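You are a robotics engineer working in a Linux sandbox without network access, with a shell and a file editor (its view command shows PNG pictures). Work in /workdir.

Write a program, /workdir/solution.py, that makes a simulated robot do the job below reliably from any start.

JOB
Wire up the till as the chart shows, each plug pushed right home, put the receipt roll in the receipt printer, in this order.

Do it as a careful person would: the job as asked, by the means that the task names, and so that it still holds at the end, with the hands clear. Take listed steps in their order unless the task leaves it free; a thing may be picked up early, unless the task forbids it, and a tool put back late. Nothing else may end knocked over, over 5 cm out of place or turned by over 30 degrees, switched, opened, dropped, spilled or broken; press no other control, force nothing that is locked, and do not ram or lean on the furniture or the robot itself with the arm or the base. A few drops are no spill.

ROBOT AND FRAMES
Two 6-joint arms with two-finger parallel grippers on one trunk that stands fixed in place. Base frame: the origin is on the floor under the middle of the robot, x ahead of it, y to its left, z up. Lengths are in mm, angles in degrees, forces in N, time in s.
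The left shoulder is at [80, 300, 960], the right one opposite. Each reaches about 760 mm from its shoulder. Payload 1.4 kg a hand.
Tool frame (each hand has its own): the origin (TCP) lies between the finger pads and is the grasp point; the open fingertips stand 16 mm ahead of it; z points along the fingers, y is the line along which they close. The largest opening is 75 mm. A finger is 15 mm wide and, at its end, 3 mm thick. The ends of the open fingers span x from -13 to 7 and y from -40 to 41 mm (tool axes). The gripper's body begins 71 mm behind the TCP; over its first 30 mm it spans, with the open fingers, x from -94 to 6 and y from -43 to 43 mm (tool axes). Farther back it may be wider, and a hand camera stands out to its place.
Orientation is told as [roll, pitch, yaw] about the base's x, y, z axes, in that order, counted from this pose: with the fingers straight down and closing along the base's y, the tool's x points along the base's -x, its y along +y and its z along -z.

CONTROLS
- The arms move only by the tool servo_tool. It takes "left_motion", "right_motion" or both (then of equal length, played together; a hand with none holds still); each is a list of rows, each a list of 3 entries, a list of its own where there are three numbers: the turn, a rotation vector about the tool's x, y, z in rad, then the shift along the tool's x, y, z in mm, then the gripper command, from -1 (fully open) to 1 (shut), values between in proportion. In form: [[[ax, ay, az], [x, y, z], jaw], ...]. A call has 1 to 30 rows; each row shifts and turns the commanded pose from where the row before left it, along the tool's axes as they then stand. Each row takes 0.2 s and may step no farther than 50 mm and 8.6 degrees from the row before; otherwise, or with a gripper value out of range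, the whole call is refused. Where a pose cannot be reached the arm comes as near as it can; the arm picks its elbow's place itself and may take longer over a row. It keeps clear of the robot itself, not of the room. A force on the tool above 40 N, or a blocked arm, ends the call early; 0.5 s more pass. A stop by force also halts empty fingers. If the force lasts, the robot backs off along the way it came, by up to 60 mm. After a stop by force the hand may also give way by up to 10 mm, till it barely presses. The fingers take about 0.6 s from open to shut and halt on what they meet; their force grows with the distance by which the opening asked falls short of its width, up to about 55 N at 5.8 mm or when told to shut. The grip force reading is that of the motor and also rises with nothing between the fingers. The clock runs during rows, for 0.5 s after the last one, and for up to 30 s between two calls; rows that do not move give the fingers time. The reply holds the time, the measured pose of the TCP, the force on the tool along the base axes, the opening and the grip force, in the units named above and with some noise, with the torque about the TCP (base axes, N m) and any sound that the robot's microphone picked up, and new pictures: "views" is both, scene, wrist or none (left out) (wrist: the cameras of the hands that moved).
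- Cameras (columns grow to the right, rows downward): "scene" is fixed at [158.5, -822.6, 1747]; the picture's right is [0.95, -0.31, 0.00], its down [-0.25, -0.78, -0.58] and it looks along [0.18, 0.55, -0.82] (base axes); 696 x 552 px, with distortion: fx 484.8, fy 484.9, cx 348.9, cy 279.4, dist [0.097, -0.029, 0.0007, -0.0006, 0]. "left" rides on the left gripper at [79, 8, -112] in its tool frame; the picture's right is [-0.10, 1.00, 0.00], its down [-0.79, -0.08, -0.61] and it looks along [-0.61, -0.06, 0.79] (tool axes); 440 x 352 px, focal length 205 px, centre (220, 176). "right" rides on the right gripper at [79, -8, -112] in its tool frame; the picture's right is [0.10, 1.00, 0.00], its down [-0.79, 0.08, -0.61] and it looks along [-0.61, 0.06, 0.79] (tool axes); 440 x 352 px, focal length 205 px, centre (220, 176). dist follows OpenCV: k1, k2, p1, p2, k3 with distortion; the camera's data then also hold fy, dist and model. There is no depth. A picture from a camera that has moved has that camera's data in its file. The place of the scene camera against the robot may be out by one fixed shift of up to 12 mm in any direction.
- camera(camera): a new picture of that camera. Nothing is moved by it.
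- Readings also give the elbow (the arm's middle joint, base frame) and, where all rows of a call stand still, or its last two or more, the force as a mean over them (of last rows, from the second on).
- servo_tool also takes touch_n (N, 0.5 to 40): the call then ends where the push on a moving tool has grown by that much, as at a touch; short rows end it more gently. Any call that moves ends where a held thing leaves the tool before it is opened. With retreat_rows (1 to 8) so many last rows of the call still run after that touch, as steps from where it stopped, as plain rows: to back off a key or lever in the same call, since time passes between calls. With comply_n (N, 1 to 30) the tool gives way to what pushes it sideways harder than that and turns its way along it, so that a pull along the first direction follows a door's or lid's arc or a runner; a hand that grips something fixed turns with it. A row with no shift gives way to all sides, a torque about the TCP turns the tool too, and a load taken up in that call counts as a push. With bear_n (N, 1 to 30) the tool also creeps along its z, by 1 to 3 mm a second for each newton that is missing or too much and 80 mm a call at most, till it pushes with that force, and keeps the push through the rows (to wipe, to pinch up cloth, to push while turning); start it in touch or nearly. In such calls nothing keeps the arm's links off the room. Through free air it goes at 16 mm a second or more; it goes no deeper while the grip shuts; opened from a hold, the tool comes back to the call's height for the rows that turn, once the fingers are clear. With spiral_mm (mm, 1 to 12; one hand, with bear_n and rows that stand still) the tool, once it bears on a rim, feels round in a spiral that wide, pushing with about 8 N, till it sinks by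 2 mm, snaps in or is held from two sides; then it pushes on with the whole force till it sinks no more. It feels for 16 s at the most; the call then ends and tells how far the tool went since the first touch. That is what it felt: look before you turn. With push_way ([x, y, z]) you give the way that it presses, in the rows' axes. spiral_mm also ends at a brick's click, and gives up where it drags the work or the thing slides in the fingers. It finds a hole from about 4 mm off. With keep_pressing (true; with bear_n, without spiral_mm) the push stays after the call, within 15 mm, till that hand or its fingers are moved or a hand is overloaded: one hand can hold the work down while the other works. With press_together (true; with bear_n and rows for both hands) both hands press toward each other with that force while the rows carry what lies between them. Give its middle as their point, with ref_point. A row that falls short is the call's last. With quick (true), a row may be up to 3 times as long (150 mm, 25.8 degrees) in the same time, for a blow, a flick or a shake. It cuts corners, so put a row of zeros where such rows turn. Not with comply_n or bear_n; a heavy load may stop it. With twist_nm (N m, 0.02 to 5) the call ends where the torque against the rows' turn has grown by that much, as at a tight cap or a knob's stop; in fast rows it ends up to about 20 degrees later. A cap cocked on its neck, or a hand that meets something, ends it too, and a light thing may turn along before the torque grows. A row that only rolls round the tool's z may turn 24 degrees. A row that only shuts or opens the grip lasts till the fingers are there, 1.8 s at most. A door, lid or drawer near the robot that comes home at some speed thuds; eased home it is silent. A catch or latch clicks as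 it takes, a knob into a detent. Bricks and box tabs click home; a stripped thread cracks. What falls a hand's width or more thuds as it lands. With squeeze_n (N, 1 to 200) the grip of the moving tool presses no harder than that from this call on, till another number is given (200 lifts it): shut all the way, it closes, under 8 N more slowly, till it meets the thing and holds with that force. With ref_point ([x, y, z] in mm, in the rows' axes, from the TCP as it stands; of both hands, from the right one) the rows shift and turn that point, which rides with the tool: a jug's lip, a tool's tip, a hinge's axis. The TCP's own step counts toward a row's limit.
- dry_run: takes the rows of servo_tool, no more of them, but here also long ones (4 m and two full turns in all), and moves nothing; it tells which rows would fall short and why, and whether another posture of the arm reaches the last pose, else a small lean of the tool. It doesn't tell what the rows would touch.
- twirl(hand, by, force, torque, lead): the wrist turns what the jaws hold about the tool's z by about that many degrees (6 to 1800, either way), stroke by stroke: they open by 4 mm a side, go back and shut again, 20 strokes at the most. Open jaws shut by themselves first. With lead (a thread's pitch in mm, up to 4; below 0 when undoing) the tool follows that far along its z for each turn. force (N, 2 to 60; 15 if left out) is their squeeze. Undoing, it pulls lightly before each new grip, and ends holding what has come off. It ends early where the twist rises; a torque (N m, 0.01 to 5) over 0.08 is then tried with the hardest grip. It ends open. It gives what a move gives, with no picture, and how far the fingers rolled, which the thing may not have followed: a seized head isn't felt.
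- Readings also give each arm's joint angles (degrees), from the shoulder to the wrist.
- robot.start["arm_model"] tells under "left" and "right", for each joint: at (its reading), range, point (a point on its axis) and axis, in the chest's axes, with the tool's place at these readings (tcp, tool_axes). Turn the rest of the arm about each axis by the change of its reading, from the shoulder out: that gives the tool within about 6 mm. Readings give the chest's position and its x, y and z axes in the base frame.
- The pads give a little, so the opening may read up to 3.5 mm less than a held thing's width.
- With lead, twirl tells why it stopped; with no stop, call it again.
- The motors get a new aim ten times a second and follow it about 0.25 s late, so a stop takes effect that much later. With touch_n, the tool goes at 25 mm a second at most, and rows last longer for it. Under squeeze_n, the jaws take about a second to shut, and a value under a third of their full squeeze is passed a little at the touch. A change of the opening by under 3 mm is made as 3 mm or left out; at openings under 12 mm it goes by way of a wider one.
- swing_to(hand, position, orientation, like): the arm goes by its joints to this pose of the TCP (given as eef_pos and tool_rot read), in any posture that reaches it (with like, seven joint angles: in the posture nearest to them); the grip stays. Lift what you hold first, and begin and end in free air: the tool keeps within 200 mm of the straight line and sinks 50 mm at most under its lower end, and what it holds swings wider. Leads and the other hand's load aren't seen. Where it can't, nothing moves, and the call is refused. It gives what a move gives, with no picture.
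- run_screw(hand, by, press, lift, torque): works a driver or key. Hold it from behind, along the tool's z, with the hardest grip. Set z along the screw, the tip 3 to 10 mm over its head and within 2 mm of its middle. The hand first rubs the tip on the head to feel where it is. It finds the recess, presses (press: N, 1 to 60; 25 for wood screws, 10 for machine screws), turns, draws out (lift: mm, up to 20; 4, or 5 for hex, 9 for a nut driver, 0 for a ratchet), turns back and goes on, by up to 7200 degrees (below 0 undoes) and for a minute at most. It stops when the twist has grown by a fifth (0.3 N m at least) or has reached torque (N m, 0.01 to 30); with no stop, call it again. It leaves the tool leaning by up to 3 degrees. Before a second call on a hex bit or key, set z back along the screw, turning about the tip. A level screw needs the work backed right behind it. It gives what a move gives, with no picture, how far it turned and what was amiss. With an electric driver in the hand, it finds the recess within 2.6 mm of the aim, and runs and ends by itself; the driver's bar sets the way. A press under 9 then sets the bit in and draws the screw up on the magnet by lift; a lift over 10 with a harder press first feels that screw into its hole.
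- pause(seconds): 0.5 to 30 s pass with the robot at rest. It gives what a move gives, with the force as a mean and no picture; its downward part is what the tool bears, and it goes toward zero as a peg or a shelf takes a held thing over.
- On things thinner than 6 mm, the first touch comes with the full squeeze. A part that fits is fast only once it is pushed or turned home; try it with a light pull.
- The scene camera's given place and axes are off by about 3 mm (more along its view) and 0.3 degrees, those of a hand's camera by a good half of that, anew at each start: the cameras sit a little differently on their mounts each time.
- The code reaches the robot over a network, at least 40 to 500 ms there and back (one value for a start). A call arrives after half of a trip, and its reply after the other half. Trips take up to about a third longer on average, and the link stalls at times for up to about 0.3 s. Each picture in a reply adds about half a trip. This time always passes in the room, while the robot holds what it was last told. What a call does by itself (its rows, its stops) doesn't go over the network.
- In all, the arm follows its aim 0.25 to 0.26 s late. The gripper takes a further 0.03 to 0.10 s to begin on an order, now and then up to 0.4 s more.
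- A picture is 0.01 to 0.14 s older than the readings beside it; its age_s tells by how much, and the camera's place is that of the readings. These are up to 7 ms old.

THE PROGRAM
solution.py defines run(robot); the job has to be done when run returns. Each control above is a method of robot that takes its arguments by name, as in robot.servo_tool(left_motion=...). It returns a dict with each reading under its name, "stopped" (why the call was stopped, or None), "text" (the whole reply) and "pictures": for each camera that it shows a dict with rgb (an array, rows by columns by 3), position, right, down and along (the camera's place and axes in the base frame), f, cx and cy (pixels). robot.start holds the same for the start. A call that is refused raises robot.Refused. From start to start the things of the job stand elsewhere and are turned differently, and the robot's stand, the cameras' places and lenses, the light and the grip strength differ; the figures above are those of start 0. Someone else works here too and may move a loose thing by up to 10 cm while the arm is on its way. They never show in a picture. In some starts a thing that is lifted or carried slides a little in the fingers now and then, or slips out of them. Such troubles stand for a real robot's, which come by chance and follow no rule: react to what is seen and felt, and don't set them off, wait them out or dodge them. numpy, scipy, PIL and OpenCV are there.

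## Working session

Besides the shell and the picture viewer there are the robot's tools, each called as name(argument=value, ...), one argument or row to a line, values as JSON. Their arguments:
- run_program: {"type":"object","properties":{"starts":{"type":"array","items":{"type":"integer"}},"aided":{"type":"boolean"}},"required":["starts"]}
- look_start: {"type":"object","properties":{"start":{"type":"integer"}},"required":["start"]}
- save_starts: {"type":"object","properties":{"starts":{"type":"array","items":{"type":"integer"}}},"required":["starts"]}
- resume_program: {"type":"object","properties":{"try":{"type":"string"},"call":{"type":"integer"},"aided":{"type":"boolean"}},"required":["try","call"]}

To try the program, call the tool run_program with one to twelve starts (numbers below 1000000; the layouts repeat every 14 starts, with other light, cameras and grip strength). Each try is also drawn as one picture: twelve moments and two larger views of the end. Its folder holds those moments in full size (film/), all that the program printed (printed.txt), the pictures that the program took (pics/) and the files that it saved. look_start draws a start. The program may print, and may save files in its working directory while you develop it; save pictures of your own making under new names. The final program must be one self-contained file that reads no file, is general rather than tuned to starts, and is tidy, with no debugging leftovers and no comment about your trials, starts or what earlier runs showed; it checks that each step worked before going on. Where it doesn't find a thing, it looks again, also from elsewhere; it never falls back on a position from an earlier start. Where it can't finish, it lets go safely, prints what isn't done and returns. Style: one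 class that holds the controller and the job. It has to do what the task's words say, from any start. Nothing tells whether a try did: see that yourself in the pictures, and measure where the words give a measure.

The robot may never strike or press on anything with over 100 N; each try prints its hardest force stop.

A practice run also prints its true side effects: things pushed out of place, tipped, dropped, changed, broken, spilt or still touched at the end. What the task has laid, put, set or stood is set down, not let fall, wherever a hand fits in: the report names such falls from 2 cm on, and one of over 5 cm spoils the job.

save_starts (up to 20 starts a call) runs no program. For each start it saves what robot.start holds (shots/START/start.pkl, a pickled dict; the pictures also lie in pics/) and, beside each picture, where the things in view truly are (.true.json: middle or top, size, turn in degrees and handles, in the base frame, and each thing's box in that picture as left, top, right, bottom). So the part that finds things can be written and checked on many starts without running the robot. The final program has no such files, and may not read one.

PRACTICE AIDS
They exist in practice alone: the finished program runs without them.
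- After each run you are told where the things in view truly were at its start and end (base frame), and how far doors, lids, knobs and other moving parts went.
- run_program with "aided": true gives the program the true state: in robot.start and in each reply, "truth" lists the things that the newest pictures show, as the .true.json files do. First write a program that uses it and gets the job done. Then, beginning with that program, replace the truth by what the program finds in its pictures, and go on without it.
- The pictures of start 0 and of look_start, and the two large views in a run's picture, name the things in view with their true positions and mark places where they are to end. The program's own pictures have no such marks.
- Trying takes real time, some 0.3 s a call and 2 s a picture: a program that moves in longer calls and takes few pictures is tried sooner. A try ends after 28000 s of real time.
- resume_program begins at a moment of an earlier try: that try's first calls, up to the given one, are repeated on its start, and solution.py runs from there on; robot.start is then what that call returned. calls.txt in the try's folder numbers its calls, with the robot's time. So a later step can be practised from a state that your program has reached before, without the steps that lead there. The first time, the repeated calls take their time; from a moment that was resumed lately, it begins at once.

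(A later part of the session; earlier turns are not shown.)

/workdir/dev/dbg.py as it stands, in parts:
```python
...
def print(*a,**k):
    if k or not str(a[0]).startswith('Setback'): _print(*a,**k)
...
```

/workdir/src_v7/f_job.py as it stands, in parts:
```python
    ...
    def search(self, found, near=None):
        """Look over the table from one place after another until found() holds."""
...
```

View /workdir/runs/042_start233/film.png

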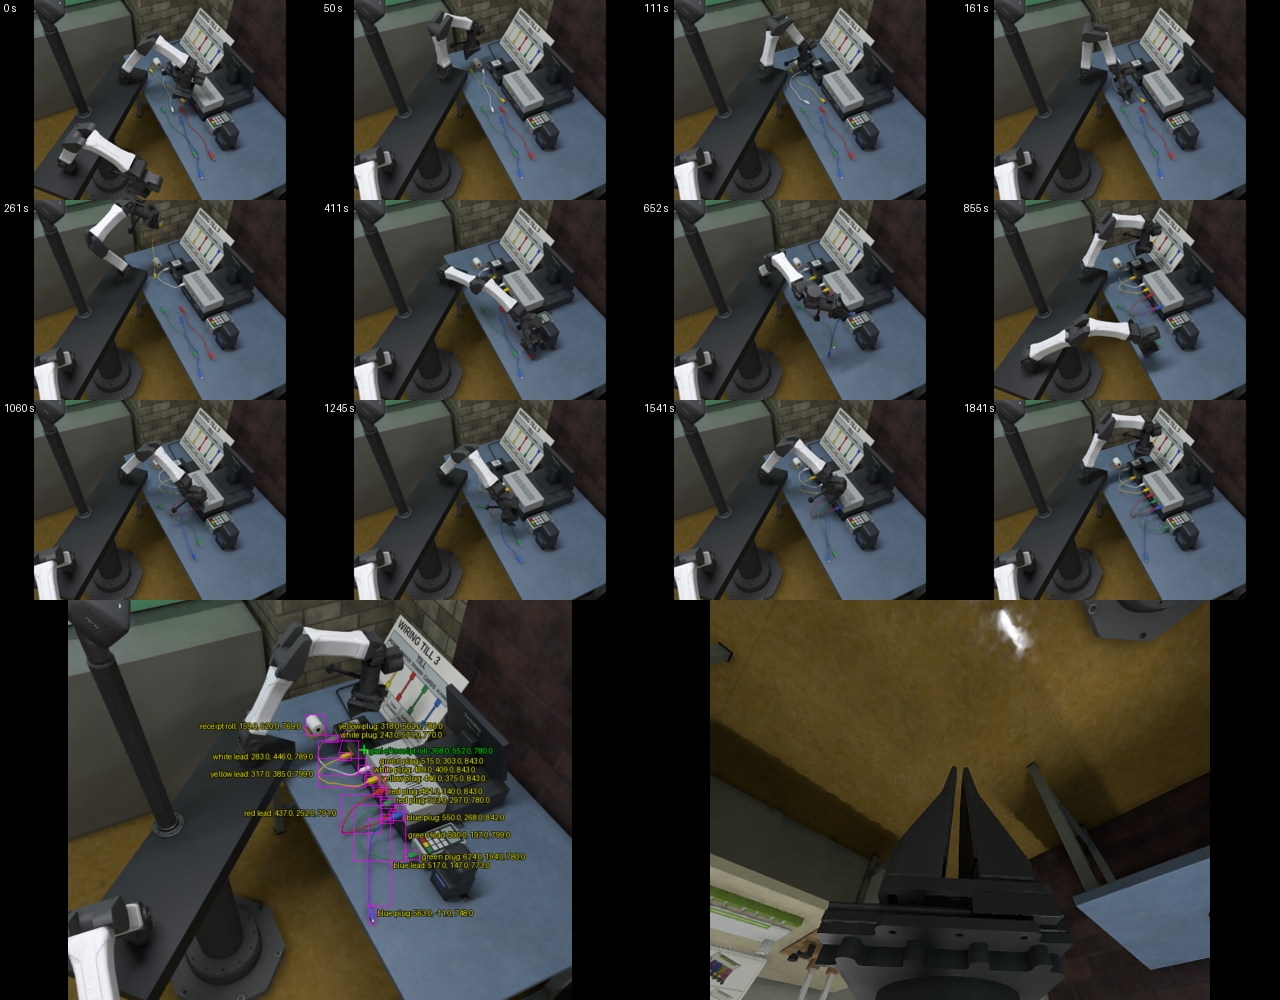

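```bash
cd /workdir && cat > dev/lays9.py <<'EOF'
import glob,re,sys
Y={'till POWER':0,'till PRINTER':-50,'till DRAWER':-100,'till CARDS':-150,'till SCANNER':-200,'power supply':235,'receipt printer':130,'cash drawer':-160,'card reader':-305,'scanner':-415}
for f in sorted(glob.glob('/workdir/runs/0[2-9][0-9]_start*/dbg.txt')):
    run=f.split('/')[3]; st=int(re.search(r'start(\d+)',f)[1])
    if int(run[:3])<int(sys.argv[1]): continue
    L=open(f).read().split('\n'); kind=None; out=[]
    for i,l in enumerate(L):
        m=re.search(r'WORK .* : (.) (\w+) ',l)
        if m: kind,arm=m[2],m[1]
        m=re.search(r'LAY \((\S+) (\S+) \S+ / (\S+)\) \[(.*)\]',l)
        if m:
            home=None; res=None
            for n,k in enumerate(L[i+1:]):
                if 'HOME' in k and not home: home=k.split('HOME ')[1]; continue
                if 'WORK' in k and not home: break
                if home and 'WORK' in k and kind in k:
                    r=re.search(r'\((\S+) (\S+) \S+ / (\S+)\)(\S*)',k); res='%s,%s,%s%s'%r.groups()
                    nx=[a for a in L[i+n+2:i+n+12] if 'SETBACK' in a or 'picked' in a][:1]
                    res+=' '+(' '.join(nx[0].split('[')[0].split()[-2:]) if nx and 'SETBACK' in nx[0] else 'ok'); break
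            if home and res:
                x,y=float(m[1]),float(m[2]); slack=round((325+.55*x-abs(y-Y[home]))/10)*10
                if (home.startswith('till') or slack>20) and kind in sys.argv[2]: print(run[:3],st%14,kind,home[-7:],'x',int(x),'slack',slack,'L' if y>Y[home] else '',int(y),'>',res)
EOF
python dev/lays9.py 28 green,blue | head -60
```

```text
028 9 blue SCANNER x -110 slack 50  -414 > -16,-200,0 ok
028 9 blue SCANNER x -110 slack 50  -414 > -16,-200,0 blue plug
028 9 blue SCANNER x -110 slack 50  -414 > -16,-200,0 ok
029 9 green l CARDS x -110 slack 0  -414 > -98,-390,-69 ok
029 9 blue SCANNER x -135 slack 0  -450 > -16,-200,0 ok
029 9 blue SCANNER x -135 slack 0  -450 > -16,-200,0 ok
029 9 blue SCANNER x -135 slack 0  -450 > -16,-200,0 ok
029 9 green l CARDS x -166 slack 0  -384 > -184,-340,-72 lies tipped
029 9 green l CARDS x -166 slack 0  -384 > -166,-379,-85 ok
029 9 blue SCANNER x -166 slack 0  -433 > -16,-200,0 blue plug
029 9 green  reader x -166 slack 100  -439 > -177,-448,-54 lies tipped
029 9 green  reader x -166 slack 100  -439 > -16,-305,0 ok
029 9 green  reader x -166 slack 100  -439 > -164,-453,-72 lies tipped
029 9 green  reader x -166 slack 100  -439 > -16,-305,0 ok
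029 9 green  reader x -166 slack 100  -439 > -16,-305,0 ok
029 9 green  reader x -135 slack 100  -456 > -144,-453,-68 lies tipped
029 9 green l CARDS x -166 slack 0  -384 > -169,-380,-83 lies tipped
029 9 blue SCANNER x -135 slack 50  -400 > -16,-200,0 ok
029 9 blue SCANNER x -135 slack 0  -450 > -16,-200,0 ok
029 9 green l CARDS x -110 slack 50  -364 > -121,-365,-122 ok
029 9 green  reader x -135 slack 100  -456 > -167,-435,99R-89 measured one)
029 9 green  reader x -166 slack 100  -439 > -192,-437,-87R-86 ok
032 9 green l CARDS x -135 slack 0  -401 > -129,-390,-57 ok
032 9 blue SCANNER x -135 slack 50  -400 > -16,-200,0 ok
032 9 blue SCANNER x -135 slack 0  -450 > -16,-200,0 ok
032 9 blue SCANNER x -135 slack 0  -450 > -16,-200,0 ok
032 9 green l CARDS x -110 slack 0  -414 > -122,-412,-68 seemed to
032 9 green l CARDS x -135 slack 0  -401 > -132,-400,-79 lies tipped
032 9 green l CARDS x -110 slack 0  -414 > -122,-412,-69 seemed to
032 9 green l CARDS x -135 slack 0  -401 > -133,-396,-77 green plug
032 9 blue SCANNER x -166 slack 100  -333 > -16,-200,0 ok
032 9 green l CARDS x -110 slack 0  -414 > -123,-417,-71 lies tipped
033 9 green l CARDS x -185 slack 0  -373 > -186,-365,-90 ok
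033 9 blue SCANNER x -185 slack 0  -423 > -16,-200,0 ok
033 9 blue SCANNER x -185 slack 0  -423 > -16,-200,0 ok
033 9 green l CARDS x -185 slack 0  -373 > -205,-333,-80R86 free way
033 9 green l CARDS x -185 slack 0  -373 > -187,-373,-90 ok
033 9 blue SCANNER x -185 slack 0  -423 > -16,-200,0 blue plug
033 9 blue SCANNER x -185 slack 0  -423 > -16,-200,0 ok
033 9 blue SCANNER x -185 slack 0  -423 > -16,-200,0 blue plug
033 9 blue SCANNER x -185 slack 0  -423 > -16,-200,0 ok
033 9 blue SCANNER x -185 slack 0  -423 > -16,-200,0 ok
033 9 green l CARDS x -166 slack 0  -384 > -182,-378,-90 ok
034 9 green l CARDS x -110 slack 0  -414 > -117,-409,-74 lies tipped
034 9 green l CARDS x -166 slack 0  -384 > -164,-389,-87 ok
034 9 blue SCANNER x -166 slack 0  -433 > -16,-200,0 blue plug
034 9 green l CARDS x -166 slack 0  -384 > -178,-360,-82 ok
034 9 blue SCANNER x -166 slack 0  -433 > -16,-200,0 ok
034 9 blue SCANNER x -135 slack 0  -450 > -16,-200,0 ok
034 9 blue SCANNER x -135 slack 0  -450 > -16,-200,0 ok
034 9 green l CARDS x -110 slack 0  -414 > -119,-408,-65 seemed to
034 9 green l CARDS x -110 slack 0  -414 > -103,-401,-77 ok
034 9 blue SCANNER x -166 slack 0  -433 > -16,-200,0 ok
034 9 green l CARDS x -166 slack 0  -384 > -191,-347,-79R85 it was
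034 9 green l CARDS x -166 slack 0  -384 > -158,-378,-79 ok
035 9 blue SCANNER x -135 slack 50  -400 > -132,-401,-57 lies tipped
035 9 blue SCANNER x -166 slack 0  -433 > -175,-432,-89 ok
035 9 green l CARDS x -185 slack 0  -373 > -197,-329,-79R-86 ok
035 9 blue SCANNER x -185 slack 0 L 24 > -196,33,98 ok
035 9 blue SCANNER x -185 slack 50  -373 > -163,-419,-98 ok
```

```bash
cd /workdir; ls; wc -l src/*.py; cat build.sh; ls runs | tail -8
```

```text
__pycache__
build.sh
dev
pics
runs
shots
solution.py
src
src_v1
src_v2
src_v3
src_v4
src_v5
src_v6
src_v7
start0
   292 src/a_model.py
    90 src/b_scene.py
   148 src/c_marks.py
   220 src/d_plugs.py
   418 src/e_core.py
   837 src/f_job.py
  2005 total
#!/bin/bash
# build.sh [extra dev file]: src/*.py -> dev/main.py ; solution.py = main + dbg + extra ; "final" = main only
cd /workdir; cat src/*.py > dev/main.py
if [ "$1" = final ]; then cp dev/main.py solution.py; else cat dev/main.py dev/dbg.py dev/$1 > solution.py; fi
python -m py_compile solution.py
041_start246
041_start249
041_start250
041_start257
042_start233
042_start247
042_start254
042_start268
```

```bash
cd /workdir; cat src/f_job.py | head -420
```

```text
    # ------------------------------------------------------------ finding the things

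    def find_till(self):
        """Place the till roughly from whole pictures, then exactly from its sockets."""
        pictures = self.robot.start["pictures"]
        for _ in range(3):
            views = [make_view(pictures[name]) for name in ("left", "right", "scene")]
            for view, arm in zip(views, self.arms):
                self.mask_gripper(view, arm)
            for place in rough_places(views)[:2]:
                self.rough = self.till = place
                for arm in self.arms:
                    self.lock_on(arm)
                if self.fixes:
                    return
            pictures = {name: self.robot.camera(camera=name)["pictures"][name] for name in pictures}
        raise Setback("the till was not found")

    def lock_on(self, arm):
        """Look at the sockets from several sides, to learn how this arm truly stands to them."""
        middle = np.clip(0.6 * self.hand(arm)[1, 3] - 20, -200, 60)
        arm.opening, seen = 3, 0
        for x, aside, z, yaw, tilt in ((-130, 0, 175, 0, 30), (-100, -40, 115, -25, 40), (-100, 40, 115, 25, 40),
                                       (-190, 0, 175, 0, 40), (-170, -100, 175, 15, 45), (-230, -60, 150, -10, 50)):
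            pose = frame((x, middle + aside, z), hand_axes(yaw, tilt))
            if seen < 3 and (seen or z > 140) and self.reaches(arm, [pose]):
                try:
                    self.travel(arm, pose, z)
                    seen += self.look(arm).marks > 1
                except Setback:
                    continue
        arm.ready, arm.rest = seen > 1, arm.joints
        if self.fixes:
            self.park(arm)

    def arms_for(self, *points):
        """The arms that can work, each with the cost of using it at these points, the best first."""
        costs = [(sum(abs(carry(self.till, point)[1] - arm.points[0][1]) for point in points) / 60 + 2 * arm.parked, arm)
                 for arm in self.arms if arm.ready]
        return sorted(costs, key=lambda item: item[0])

    def look_at(self, point, yaw=0.0):
        """Look down on a point of the table and note what lies there."""
        for (tilt, ahead), (_, arm) in product(((0, 15), (20, 70), (40, 170)), self.arms_for(point)):
            for way in (yaw, self.bearing(arm, point)):
                place = np.r_[point[:2], 165] - euler(yaw=way)[:, 0] * ahead
                pose = frame(np.minimum(place, [-110, 400, 165]), hand_axes(way, tilt))
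                if pose[0, 3] > place[0] - 35 and self.clearances(arm, [pose], 3)[0] > 20 and self.reaches(arm, [pose]):
                    self.turn_to(arm)
                    arm.opening = 3
                    self.travel(arm, pose)
                    return self.note_table(self.look(arm))

    def note_table(self, view):
        """Bring the list of loose plugs, the roll's place and the map of litter up to date."""
        roll = spot_roll(view)
        if roll and (self.roll is None or roll.share > 0.6):
            self.roll = SimpleNamespace(kind="roll", pose=roll.pose)
        plugged = [plug for plug in self.plugs if plug.socket]
        covered = [carry(plug.pose, parts_of(plug.kind)[0] * [1.5, 1, 1]) for plug in plugged]
        if self.roll:
            covered.append(carry(self.roll.pose, parts_of("roll")[0] * 1.15))
        shown, paints, found = read_table(view, covered)
        loose = [loose_plug(colour, fit.pose, fit.share, fresh=True) for colour, fit in found]
        loose = [plug for plug in loose if not self.is_cord(plug)]
        for plug in self.plugs:
            around = carry(plug.pose, lattice([-20, 0, 20], [-12, 12], [0])[:, :, 0])
            if not (plug.socket or sample(shown.astype(np.float32), grid_cells(around)).min() > 0.5):
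                plug.share *= 0.9
                loose.append(plug)
        self.plugs = plugged
        for plug in sorted(loose, key=lambda plug: -plug.share):
            alike = [other for other in self.plugs if other.kind == plug.kind]
            if len(alike) < 2 and all(other.socket or distance(other.pose, plug.pose) > 25 for other in alike):
                self.plugs.append(plug)
        for colour, paint in paints.items():
            others = np.max([other for other in paints.values() if other is not paint], 0)
            bare = shown & ((cv2.dilate(others, np.ones((5, 5))) < 0.5) | (paint > 0.5))  # no other lead can hide it there
            self.litter[colour][bare] = paint[bare] > 0.5

    def is_cord(self, plug):
        """Whether a seeming plug points straight at its lead's fast end, as only a piece of the cord can."""
        anchor = self.anchor(plug)
        way = np.zeros(2) if anchor is None else anchor[:2] - plug.pose[:2, 3]
        return way @ plug.pose[:2, 0] > 0.85 * np.linalg.norm(way)

    def search(self, found, near=None):
        """Look over the table from one place after another until found() holds."""
        places = [(-130, 280, 0), (-130, -20, 0), (-130, -280, 0), (-130, -500, 0), (-90, 400, -20),
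                  (-190, 130, 20), (-70, 130, -20), (-190, -380, -20), (-70, -150, 20), (-60, -570, 25)]
        for x, y, yaw in places if near is None else sorted(places, key=lambda place: abs(place[1] - near[1])):
            if found():
                break
            self.look_at(np.array([x, y, 0.0]), yaw)
        return found()

    def review(self, plug):
        """Look at a plug again that may have moved; True if that was needed."""
        if plug.fresh:
            return False
        plug.fresh = True
        self.look_at(plug.pose[:3, 3])
        return True

    def loose_ends(self, colour):
        return [plug for plug in self.plugs if plug.kind == colour and not plug.socket]

    def under_loop(self, point):
        """How much a point is under a lead that hangs between two sockets, from 0 to 1."""
        ends = Counter(plug.kind for plug in self.plugs if plug.socket)
        apart = min([box_distance(point, *loop_of(colour)) for colour in ends if ends[colour] == 2], default=np.inf)
        return np.clip(1 - apart / 55, 0, 1)

    # ------------------------------------------------------------ choosing how to take a plug

    def litter_at(self, plug, pose, xs, ys):
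        """How much of these points round a plug's pose is covered by other leads."""
        cells = grid_cells(carry(lying(plug.kind, *pose[:2, 3], heading(pose)), lattice(xs, ys, [0])[:, :, 0]))
        return np.max([sample(paint, cells) for colour, paint in self.litter.items() if colour != plug.kind], 0).mean()

    def strain(self, pose):
        """The cost of working at a pose where the nearer arm is folded tight or stretched far."""
        reach = min(np.linalg.norm(carry(self.till, pose[:3, 3])[:2] - arm.points[0][:2]) for arm in self.arms)
        return max(0, 270 - reach, 0.7 * (reach - 570))

    def grips(self, plug, pose, arm, options):
        """Those of the options (cost, grip) that this arm can use on a plug at this pose, the best first."""
        (width, height), boxes, rated = girth(plug.kind, pose), self.obstacles(arm), []
        others = np.array([other.pose[:3, 3] for other in self.plugs if other is not plug] + [BAY])
        for cost, grip in options:
            hand, xs = grip_pose(plug.kind, pose, grip), grip.slide + np.r_[-6:13:3]
            beside = np.linspace(width / 2 + 2, (width + grip.room) / 2 + 5, 6)
            litter = self.litter_at(plug, pose, xs, np.r_[-beside, beside]) * is_loose(pose)
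            if litter > 0.035 and not grip.lift and self.boldness < 3:
                continue  # the fingers would pinch another lead
            cost += litter * (30 if grip.lift else 100) + self.litter_at(plug, pose, xs, [-4, 0, 4]) * 60
            cost += 12 * (np.linalg.norm(others - (hand @ arm.mount)[:3, 3], axis=1).min() < 45)
            highest = grip.lift + (width + grip.room / 2) * abs(hand[:3, 1] @ pose[:3, 1 + (not on_side(pose))])
            cost += 3 * max(0, highest + 5 - height)
            cost += 40 * self.under_loop(pose[:3, 3]) + 10 * self.under_loop((hand @ arm.mount)[:3, 3])
            rated.append((cost + 4 * self.boldness * self.dice.random(), grip, hand))
        for cost, grip, hand in sorted(rated, key=lambda item: item[0]):
            way = [hand, shifted(hand, [0, 0, 30]), self.hover(hand)]
            if self.clearances(arm, way, width + grip.room, boxes=boxes).min() > 4 and self.reaches(arm, way):
                if self.joints_for(arm, hand)[2] > PICKING_ELBOW:
                    yield cost, grip

    @staticmethod
    def hover(hand):
        """The pose from which the hand comes down to a grip: above and behind it, and off the devices' faces."""
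        return shifted(hand, hand[:3, 0] * [27, 27, 0] + [-np.clip(hand[0, 3] + 60, 0, 25), 0, 70])

    def stand_off(self, arm, socket, in_hand):
        """The hand's pose before a socket, if possible with the held plug seen against a plain face; or None."""
        for depth, above in ((-40, -19 if socket.startswith("till") else 5), (-25, 12), (-15, 35)):
            pose = seated(socket, depth, (0, above)) @ inverse(in_hand)
            if self.reaches(arm, [pose]):
                return pose

    def seat_cost(self, arm, socket, kind, in_hand):
        """How tight it is for this arm to push a plug home that it holds like this; None if it cannot."""
        way = [pose @ inverse(in_hand) for pose in (seated(socket), seated(socket, -16), seated(socket, -10, (0, 25)))]
        joints = self.joints_for(arm, way[0])
        if (joints is None or joints[2] < PUSHING_ELBOW or not self.reaches(arm, way, joints)
                or self.stand_off(arm, socket, in_hand) is None):
            return None
        pushing = joints + self.give(arm, joints, 24 * AHEAD, tip_of(kind, in_hand))
        clearance = self.clearances(arm, way, breadth(kind, in_hand)).min()
        if clearance > 4 and ((arm.limits[0] < pushing) & (pushing < arm.limits[1])).all():
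            return max(0, 9.5 - clearance) + max(0, 75 - joints[2]) / 6

    def holds(self, arm, socket, pose):
        """The grips on a plug at this pose with which this arm can push it home in a socket, as (cost, grip)."""
        kind, found = SOCKETS[socket][0], []
        for group in HOLDS:
            for tilt, lean, slide in [] if found and not self.boldness else group:
                grip = Grip(tilt, lean + roll_of(pose), 0, 22, slide, 0)
                cost = self.seat_cost(arm, socket, kind, clamped(grip_pose(kind, pose, grip), pose))
                if cost is not None:
                    found.append((cost + abs(tilt - 43) / 2 + abs(slide + 3) / 2, grip))
        return found

    def in_reach(self, socket):
        """Whether a plug can go straight from the table to this socket."""
        return any(self.holds(arm, socket, lying(SOCKETS[socket][0], -150, 0, 0)) for arm in self.arms if arm.ready)

    def plan_grip(self, plug, pose, socket):
        """The best (cost, arm, grip) to take a plug at this pose straight to a socket, or None."""
        if on_side(pose):
            return None
        roll, plans = roll_of(pose), []
        leans = roll + np.array([0, 9, -9] + [-np.copysign(16, roll)] * int(abs(roll) > 20))
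        to_serve = [SOCKETS[name][1] for name in self.open_sockets() if SOCKETS[name][0] == plug.kind]
        for arm_cost, arm in self.arms_for(pose[:3, 3], *to_serve):
            if plans and arm_cost > plans[0][0]:
                break
            options = self.holds(arm, socket, pose)
            if is_loose(pose):  # it lines itself up, so the hand may be turned a little
                options = [(cost + abs(lean - 0.65 * roll) / 2 + abs(skew) / 4 + abs(22 - abs(lean) / 2 - room) / 5
                            + 6 * bool(lean), grip._replace(lean=lean, skew=skew, room=room))
                           for (cost, grip), lean, skew, room in product(options, leans, (0, 12, -12), (22, 12))]
            plans += [(arm_cost + cost, arm, grip) for cost, grip in islice(self.grips(plug, pose, arm, options), 1)]
        return min(plans, key=lambda plan: plan[0], default=None)

    def anchor(self, plug):
        """Where a plug's lead is fast, if its other end is in a socket."""
        return next((carry(other.pose, (-27, 0, 0)) for other in self.plugs
                     if other.kind == plug.kind and other.socket and other is not plug), None)

    def free_places(self, plug, near):
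        """Poses on the open table, near this one, to which a plug's lead lets it go, the best first.

        A lead that is fast at its other end twists the less, the straighter it runs."""
        rated, anchor = [], self.anchor(plug)
        xs = np.unique(np.clip(near[0, 3] + np.array([-100, -50, -25, 0, 25, 50, 100]), -195, -70))
        for x, aside, turning in product(xs, np.r_[-210:211:30], np.r_[-120:121:30]):
            place = lying(plug.kind, x, near[1, 3] + aside, heading(near) + turning)
            cost = distance(place, near) / 10 + abs(turning) / 8
            if anchor is not None:
                way = carry(place, (-27, 0, 0)) - anchor
                if np.linalg.norm(way) > LEAD_LENGTH - 25:
                    continue
                cost += (LEAD_LENGTH - way @ place[:3, 0]) / (5 if on_side(plug.pose) else 15)
            cost += 150 * self.litter_at(plug, place, np.r_[-24:31:6], np.r_[-24:25:4]) + self.strain(place)
            cost += 40 * self.under_loop(place[:3, 3]) + max(0, TABLE_FRONT + 25 - carry(place, (-110, 0, 0))[0]) / 2
            rated.append((cost, place))
        return [place for _, place in sorted(rated, key=lambda item: item[0])]

    def landing(self, arm, kind, in_hand, place, roll):
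        """The hand's pose that sets a plug down at a place with this roll, or None if the arm cannot do that."""
        hand, width = place @ frame(axes=euler(roll)) @ inverse(in_hand), PLUG[kind][1]
        corners = np.vstack([carry(in_hand, parts_of(kind)[0]), *finger_corners(width)])
        hand = shifted(hand, [0, 0, -carry(hand, corners)[:, 2].min()])
        way = [hand, shifted(hand, [0, 0, 25] - 30 * hand[:3, 2])]
        if (self.under_loop(carry(hand, (-10, 0, -90))) < 0.8 and self.clearances(arm, way, width + 4).min() > 2
                and self.reaches(arm, way)):
            return hand

    def plan_shift(self, plug, socket):
        """How to move a plug to a place from where it can be taken for a socket: (arm, grip, place, roll), or None.

        A plug that lies on its side is set down tipped so far that it falls flat."""
        roll, rolls, tilts, height = roll_of(plug.pose), [0], (35, 20, 0), girth(plug.kind, plug.pose)[1]
        if on_side(plug.pose):
            roll, rolls, tilts = roll - np.copysign(90, roll), np.copysign([35, 145], roll), (0,)
        options = [(abs(grip.tilt - 20) / 10 + abs(grip.lean * np.cos(np.radians(grip.skew)) - 0.7 * roll) / 3
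                    + abs((grip.skew + 90) % 180 - 90) / 5 + (22 - grip.room) / 5 + grip.lift / 2, grip)
                   for grip in map(Grip._make, product(tilts, (0, 10, -10, 18, -18, 26, -26, 34, -34),
                                                       (0, 20, -20, 180, 160, 200), (22, 12), (0,), (0, 0.55 * height)))]
        if not on_side(plug.pose):  # the cord may be in reach where the plug is not
            options += [(20 + abs(skew) / 5, Grip(tilt, 0, skew, 14, BY_THE_CORD, 0))
                        for tilt, skew in product((35, 50), (0, 20, -20))]
        ways = sorted(((arm_cost + cost, arm, grip) for arm_cost, arm in self.arms_for(plug.pose[:3, 3])
                       for cost, grip in islice(self.grips(plug, plug.pose, arm, options), 12)), key=lambda way: way[0])
        for place in self.free_places(plug, plug.pose)[:250] if ways else []:
            for roll, (_, arm, grip) in product(rolls, ways):
                if self.landing(arm, plug.kind, clamped(grip_pose(plug.kind, plug.pose, grip), plug.pose), place, roll) is not None:
                    plan = self.plan_grip(plug, place, socket)
                    if plan and (self.boldness or is_plain(plan[2])):
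                        return arm, grip, place, roll
                    break

    # ------------------------------------------------------------ taking and laying down

    def lose(self, arm, plug):
        """Forget a plug that is not where it was, and look for it there."""
        self.plugs = [other for other in self.plugs if other is not plug]
        self.unload(arm)
        self.look_at(plug.pose[:3, 3])
        raise Setback(f"a {plug.kind} plug is not where it was")

    def close_in(self, arm, plug, grip):
        """Bring the open fingers round a plug on the table, looking as they come nearer."""
        def above(height):
            return shifted(grip_pose(plug.kind, plug.pose, grip), [0, 0, height])

        self.travel(arm, self.hover(above(0)), 130)
        fit = fit_lying(self.look(arm), plug.pose, plug.kind, (0, 30, -30), ((0, 0), (6, 0), (-6, 0), (0, 6), (0, -6)), 16)
        if fit.share < 0.45:
            self.lose(arm, plug)
        planned, plug.pose, plug.fresh = plug.pose, fit.pose, True
        if distance(fit.pose, planned) > 12 or (fit.pose[:3, 0] @ planned[:3, 0] < 0.96):
            raise Setback(f"a {plug.kind} plug has moved")
        if abs(roll_of(fit.pose) - roll_of(planned)) % 165 > 15 or abs(fit.pose[2, 0] - planned[2, 0]) > 0.15:
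            raise Setback(f"a {plug.kind} plug lies tipped")
        for _ in range(2):
            self.follow(arm, [above(28)], 15)
            self.settle(arm, above(20), DOWN, 3, 2)
            fit = fit_outline(self.look(arm), plug.pose, plug.kind, spread(1.5, 2, 1.5, 0.5, 0.5, 2), (6, 3, 2, 1.5))
            if fit.share < 0.15:
                self.lose(arm, plug)
            if fit.share > 0.4:
                plug.pose = fit.pose
            self.settle(arm, above(0), DOWN, 1.8, 3, beyond=2.5 * (is_loose(plug.pose) and not grip.lift))
            if self.hand(arm)[2, 3] < above(4.5)[2, 3]:
                return
        if not is_plain(grip):
            plug.fresh = False
            raise Setback(f"a finger landed on a {plug.kind} plug")

    def pick(self, arm, plug, grip, squarely=True):
        """Grip a plug, gently at first: the fingers' opening tells whether they have it alone, and by which faces."""
        self.turn_to(arm)
        arm.opening = girth(plug.kind, plug.pose)[0] + grip.room
        self.close_in(arm, plug, grip)
        self.set_jaws(arm, 0, squeeze_n=12)
        width, height = breadth(plug.kind, clamped(self.hand(arm), plug.pose)), girth(plug.kind, plug.pose)[1]
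        if arm.width < (width + 1.5 if squarely else np.hypot(width, height) - 1.5):
            self.set_jaws(arm, 0, squeeze_n=200)
            if abs(arm.width + 1 - width) < 1:
                return self.note_grip(arm, plug)
            if abs(arm.width + 1 - height) < 0.7:
                plug.pose = lying(plug.kind, *plug.pose[:2, 3], heading(plug.pose), roll_of(plug.pose) + 90)
                raise Setback(f"a {plug.kind} plug lies on another face than it seemed to")
            if not squarely and (grip.slide == BY_THE_CORD or arm.width > min(width, height) - 2):
                return self.note_grip(arm, plug)
        elif is_loose(plug.pose) and not grip.lift:  # a cord may lie unseen beside it
            self.litter["felt"][np.linalg.norm(TABLE_GRID - plug.pose[:3, 3], axis=-1) < 22] = 1
        plug.fresh = False
        raise Setback(f"the fingers missed a {plug.kind} plug")

    def note_grip(self, arm, thing):
        thing.gripped = inverse(nudged(arm.mount, self.errors[arm.errors][9:])) @ clamped(self.hand(arm), thing.pose)
        arm.held, thing.in_camera, thing.width = thing, thing.gripped, arm.width
        thing.sightings, thing.known, thing.cant, thing.home = [], False, 0, False
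        self.litter["felt"][:] = 0
        for plug in self.plugs:
            plug.fresh = False

    def slack_pull(self, arm):
        """The shift toward its other end that keeps the held plug's lead slack as it is lifted."""
        anchor = self.anchor(arm.held)
        way = np.zeros(3) if anchor is None else (anchor - self.hand(arm)[:3, 3]) * [1, 1, 0]
        return way * max(0, 1 - 0.77 * LEAD_LENGTH / max(np.linalg.norm(way), 1))

    def lay_down(self, arm, places, roll):
        """Set the held plug down at the first of these places that the arm can reach, or else just as it is turned."""
        plug = arm.held
        below = self.hand(arm) @ self.in_hand(arm)
        below[0, 3] = np.clip(below[0, 3], TABLE_FRONT + 25, -60)
        for place, roll in [(place, roll) for place in places] + [(below, 0)]:
            hand = self.landing(arm, plug.kind, self.in_hand(arm), place, roll)
            if hand is not None:
                self.travel(arm, shifted(hand, [0, 0, 22]), 45, self.slack_pull(arm))
                self.follow(arm, [shifted(hand, DOWN)], 8)
                return self.let_go(arm)
        raise Setback(f"there is no place for a {plug.kind} plug")

    def let_go(self, arm, room=14):
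        """Open the fingers a little and draw the hand away, backward and, as far as the arm reaches, up."""
        thing, hand = arm.held, self.hand(arm)
        if thing and thing.kind != "roll" and not thing.socket:
            thing.pose = hand @ self.in_hand(arm)
        arm.held = None
        self.set_jaws(arm, min(FULL_OPENING, max(arm.opening, arm.width + room)))
        back = shifted(hand, [0, 0, 8] - 25 * hand[:3, 2])
        for way in [back, shifted(back, [0, 0, 30])], [back], [shifted(hand, [-30, 0, 12])]:
            if self.joints_for(arm, way[-1], arm.joints, 2) is not None:
                return self.follow(arm, way, 12)

    def shift(self, plugs, socket):
        """Move one of these plugs to where it can be taken better; False if there is no way to."""
        for plug in plugs:
            plan = self.plan_shift(plug, socket)
            if plan and not self.review(plug):
                arm, grip, place, roll = plan
                self.pick(arm, plug, grip, squarely=False)
                self.lay_down(arm, [place] + self.free_places(plug, place)[:60], roll)
            if plan:
                return True
        return False

    def rake(self, plug):
        """Drag a plug that lies close under a device's face out to the open table; False if that cannot be done."""
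        tips = np.array([min(plug.pose[0, 3] + 14, -8), plug.pose[1, 3], 1])
        for (_, arm), lean, tilt, side in product(self.arms_for(tips), (30, 38), (20, 35, 0), self.dice.permutation([1, -1])):
            axes = hand_axes(-90 * side, tilt, lean * side)
            hand = frame(tips - axes @ FINGER[1], axes)
            way = [shifted(hand, step) for step in ((-30, 0, 60), (0, 0, 20), (0, 0, 0), (-55, 0, 0), (-55, 0, 45))]
            if self.clearances(arm, way, 0).min() > 2 and self.reaches(arm, way):
                self.turn_to(arm)
                arm.opening, plug.fresh = 0, False
                self.travel(arm, way[0], 130)
                self.look(arm)
                self.follow(arm, way[1:2], 12)
                self.settle(arm, way[1], DOWN, 2, 3)
                self.follow(arm, way[2:], 6)
                return True
        return False

    def laying_way(self, arm, socket, place):
        """The hand's poses that lift the held lead clear and lay it from this place toward a socket, or None.

        A plug that could come to rest on its narrow side is toppled over its broad one, then dragged into line."""
        def holding(x, y, z, yaw, pitch):
            return frame((x, y, z), euler(0, pitch, yaw)) @ frame((72, 0, 0)) @ inverse(self.in_hand(arm))

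        hand, y, side = self.hand(arm), place[1, 3], np.sign(heading(place))
        end, (_, width, height, _, _) = SOCKETS[socket][1][1] + side * 25, PLUG[arm.held.kind]
        for above, yaw, pitch, share in product((35, 10), -side * np.array([45, 20, 0, -25, -50]), (-20, -40), (0, 0.5, 1)):
            x = place[0, 3] + (50 + pitch - side * yaw) / 3  # a stiff cord carries its far end outward
            if height < width < 1.3 * height:
                foot = np.array([max(x, -150), y + side * 55])
                stops = [(*foot, HANGING + above), (*foot, HANGING), (*foot + euler(yaw=yaw)[:2, 0] * 60, 280),
                         (x + 20, y + 0.27 * (end - y), 235)]
            else:
                stops = [(x, y + side * 20, HANGING + above), (x, y + side * 20, HANGING), (x, y + 0.27 * (end - y), 250)]
            lifting = min(hand[1, 3] + share * (y - hand[1, 3]) / 2, 290)
            hands = [shifted(hand, [-10, 0, 100]),
                     holding(np.clip(hand[0, 3], -170, -130), lifting, HANGING + above, share * yaw, pitch),
                     *(holding(*stop, yaw, pitch) for stop in stops),
                     holding(x, y + 0.65 * (end - y), 165, yaw, pitch / 2), holding(x / 2 - 75, end, 100, yaw, 0)]
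            way = [pose for a, b in zip([hand] + hands, hands) for pose in between(a, b, 40, 8)]
            if all(self.reaches(arm, [pose]) for pose in hands[2:0:-1]) and self.reaches(arm, way, arm.joints):
                clearances = self.clearances(arm, way, arm.width)
                if clearances[:3].min() > -2 and clearances[3:].min() > 12:
                    return hands

    def lay_out(self, arm, socket):
        """Lift a loose lead clear of the others and lay it so that its far end is easy to take next.
```

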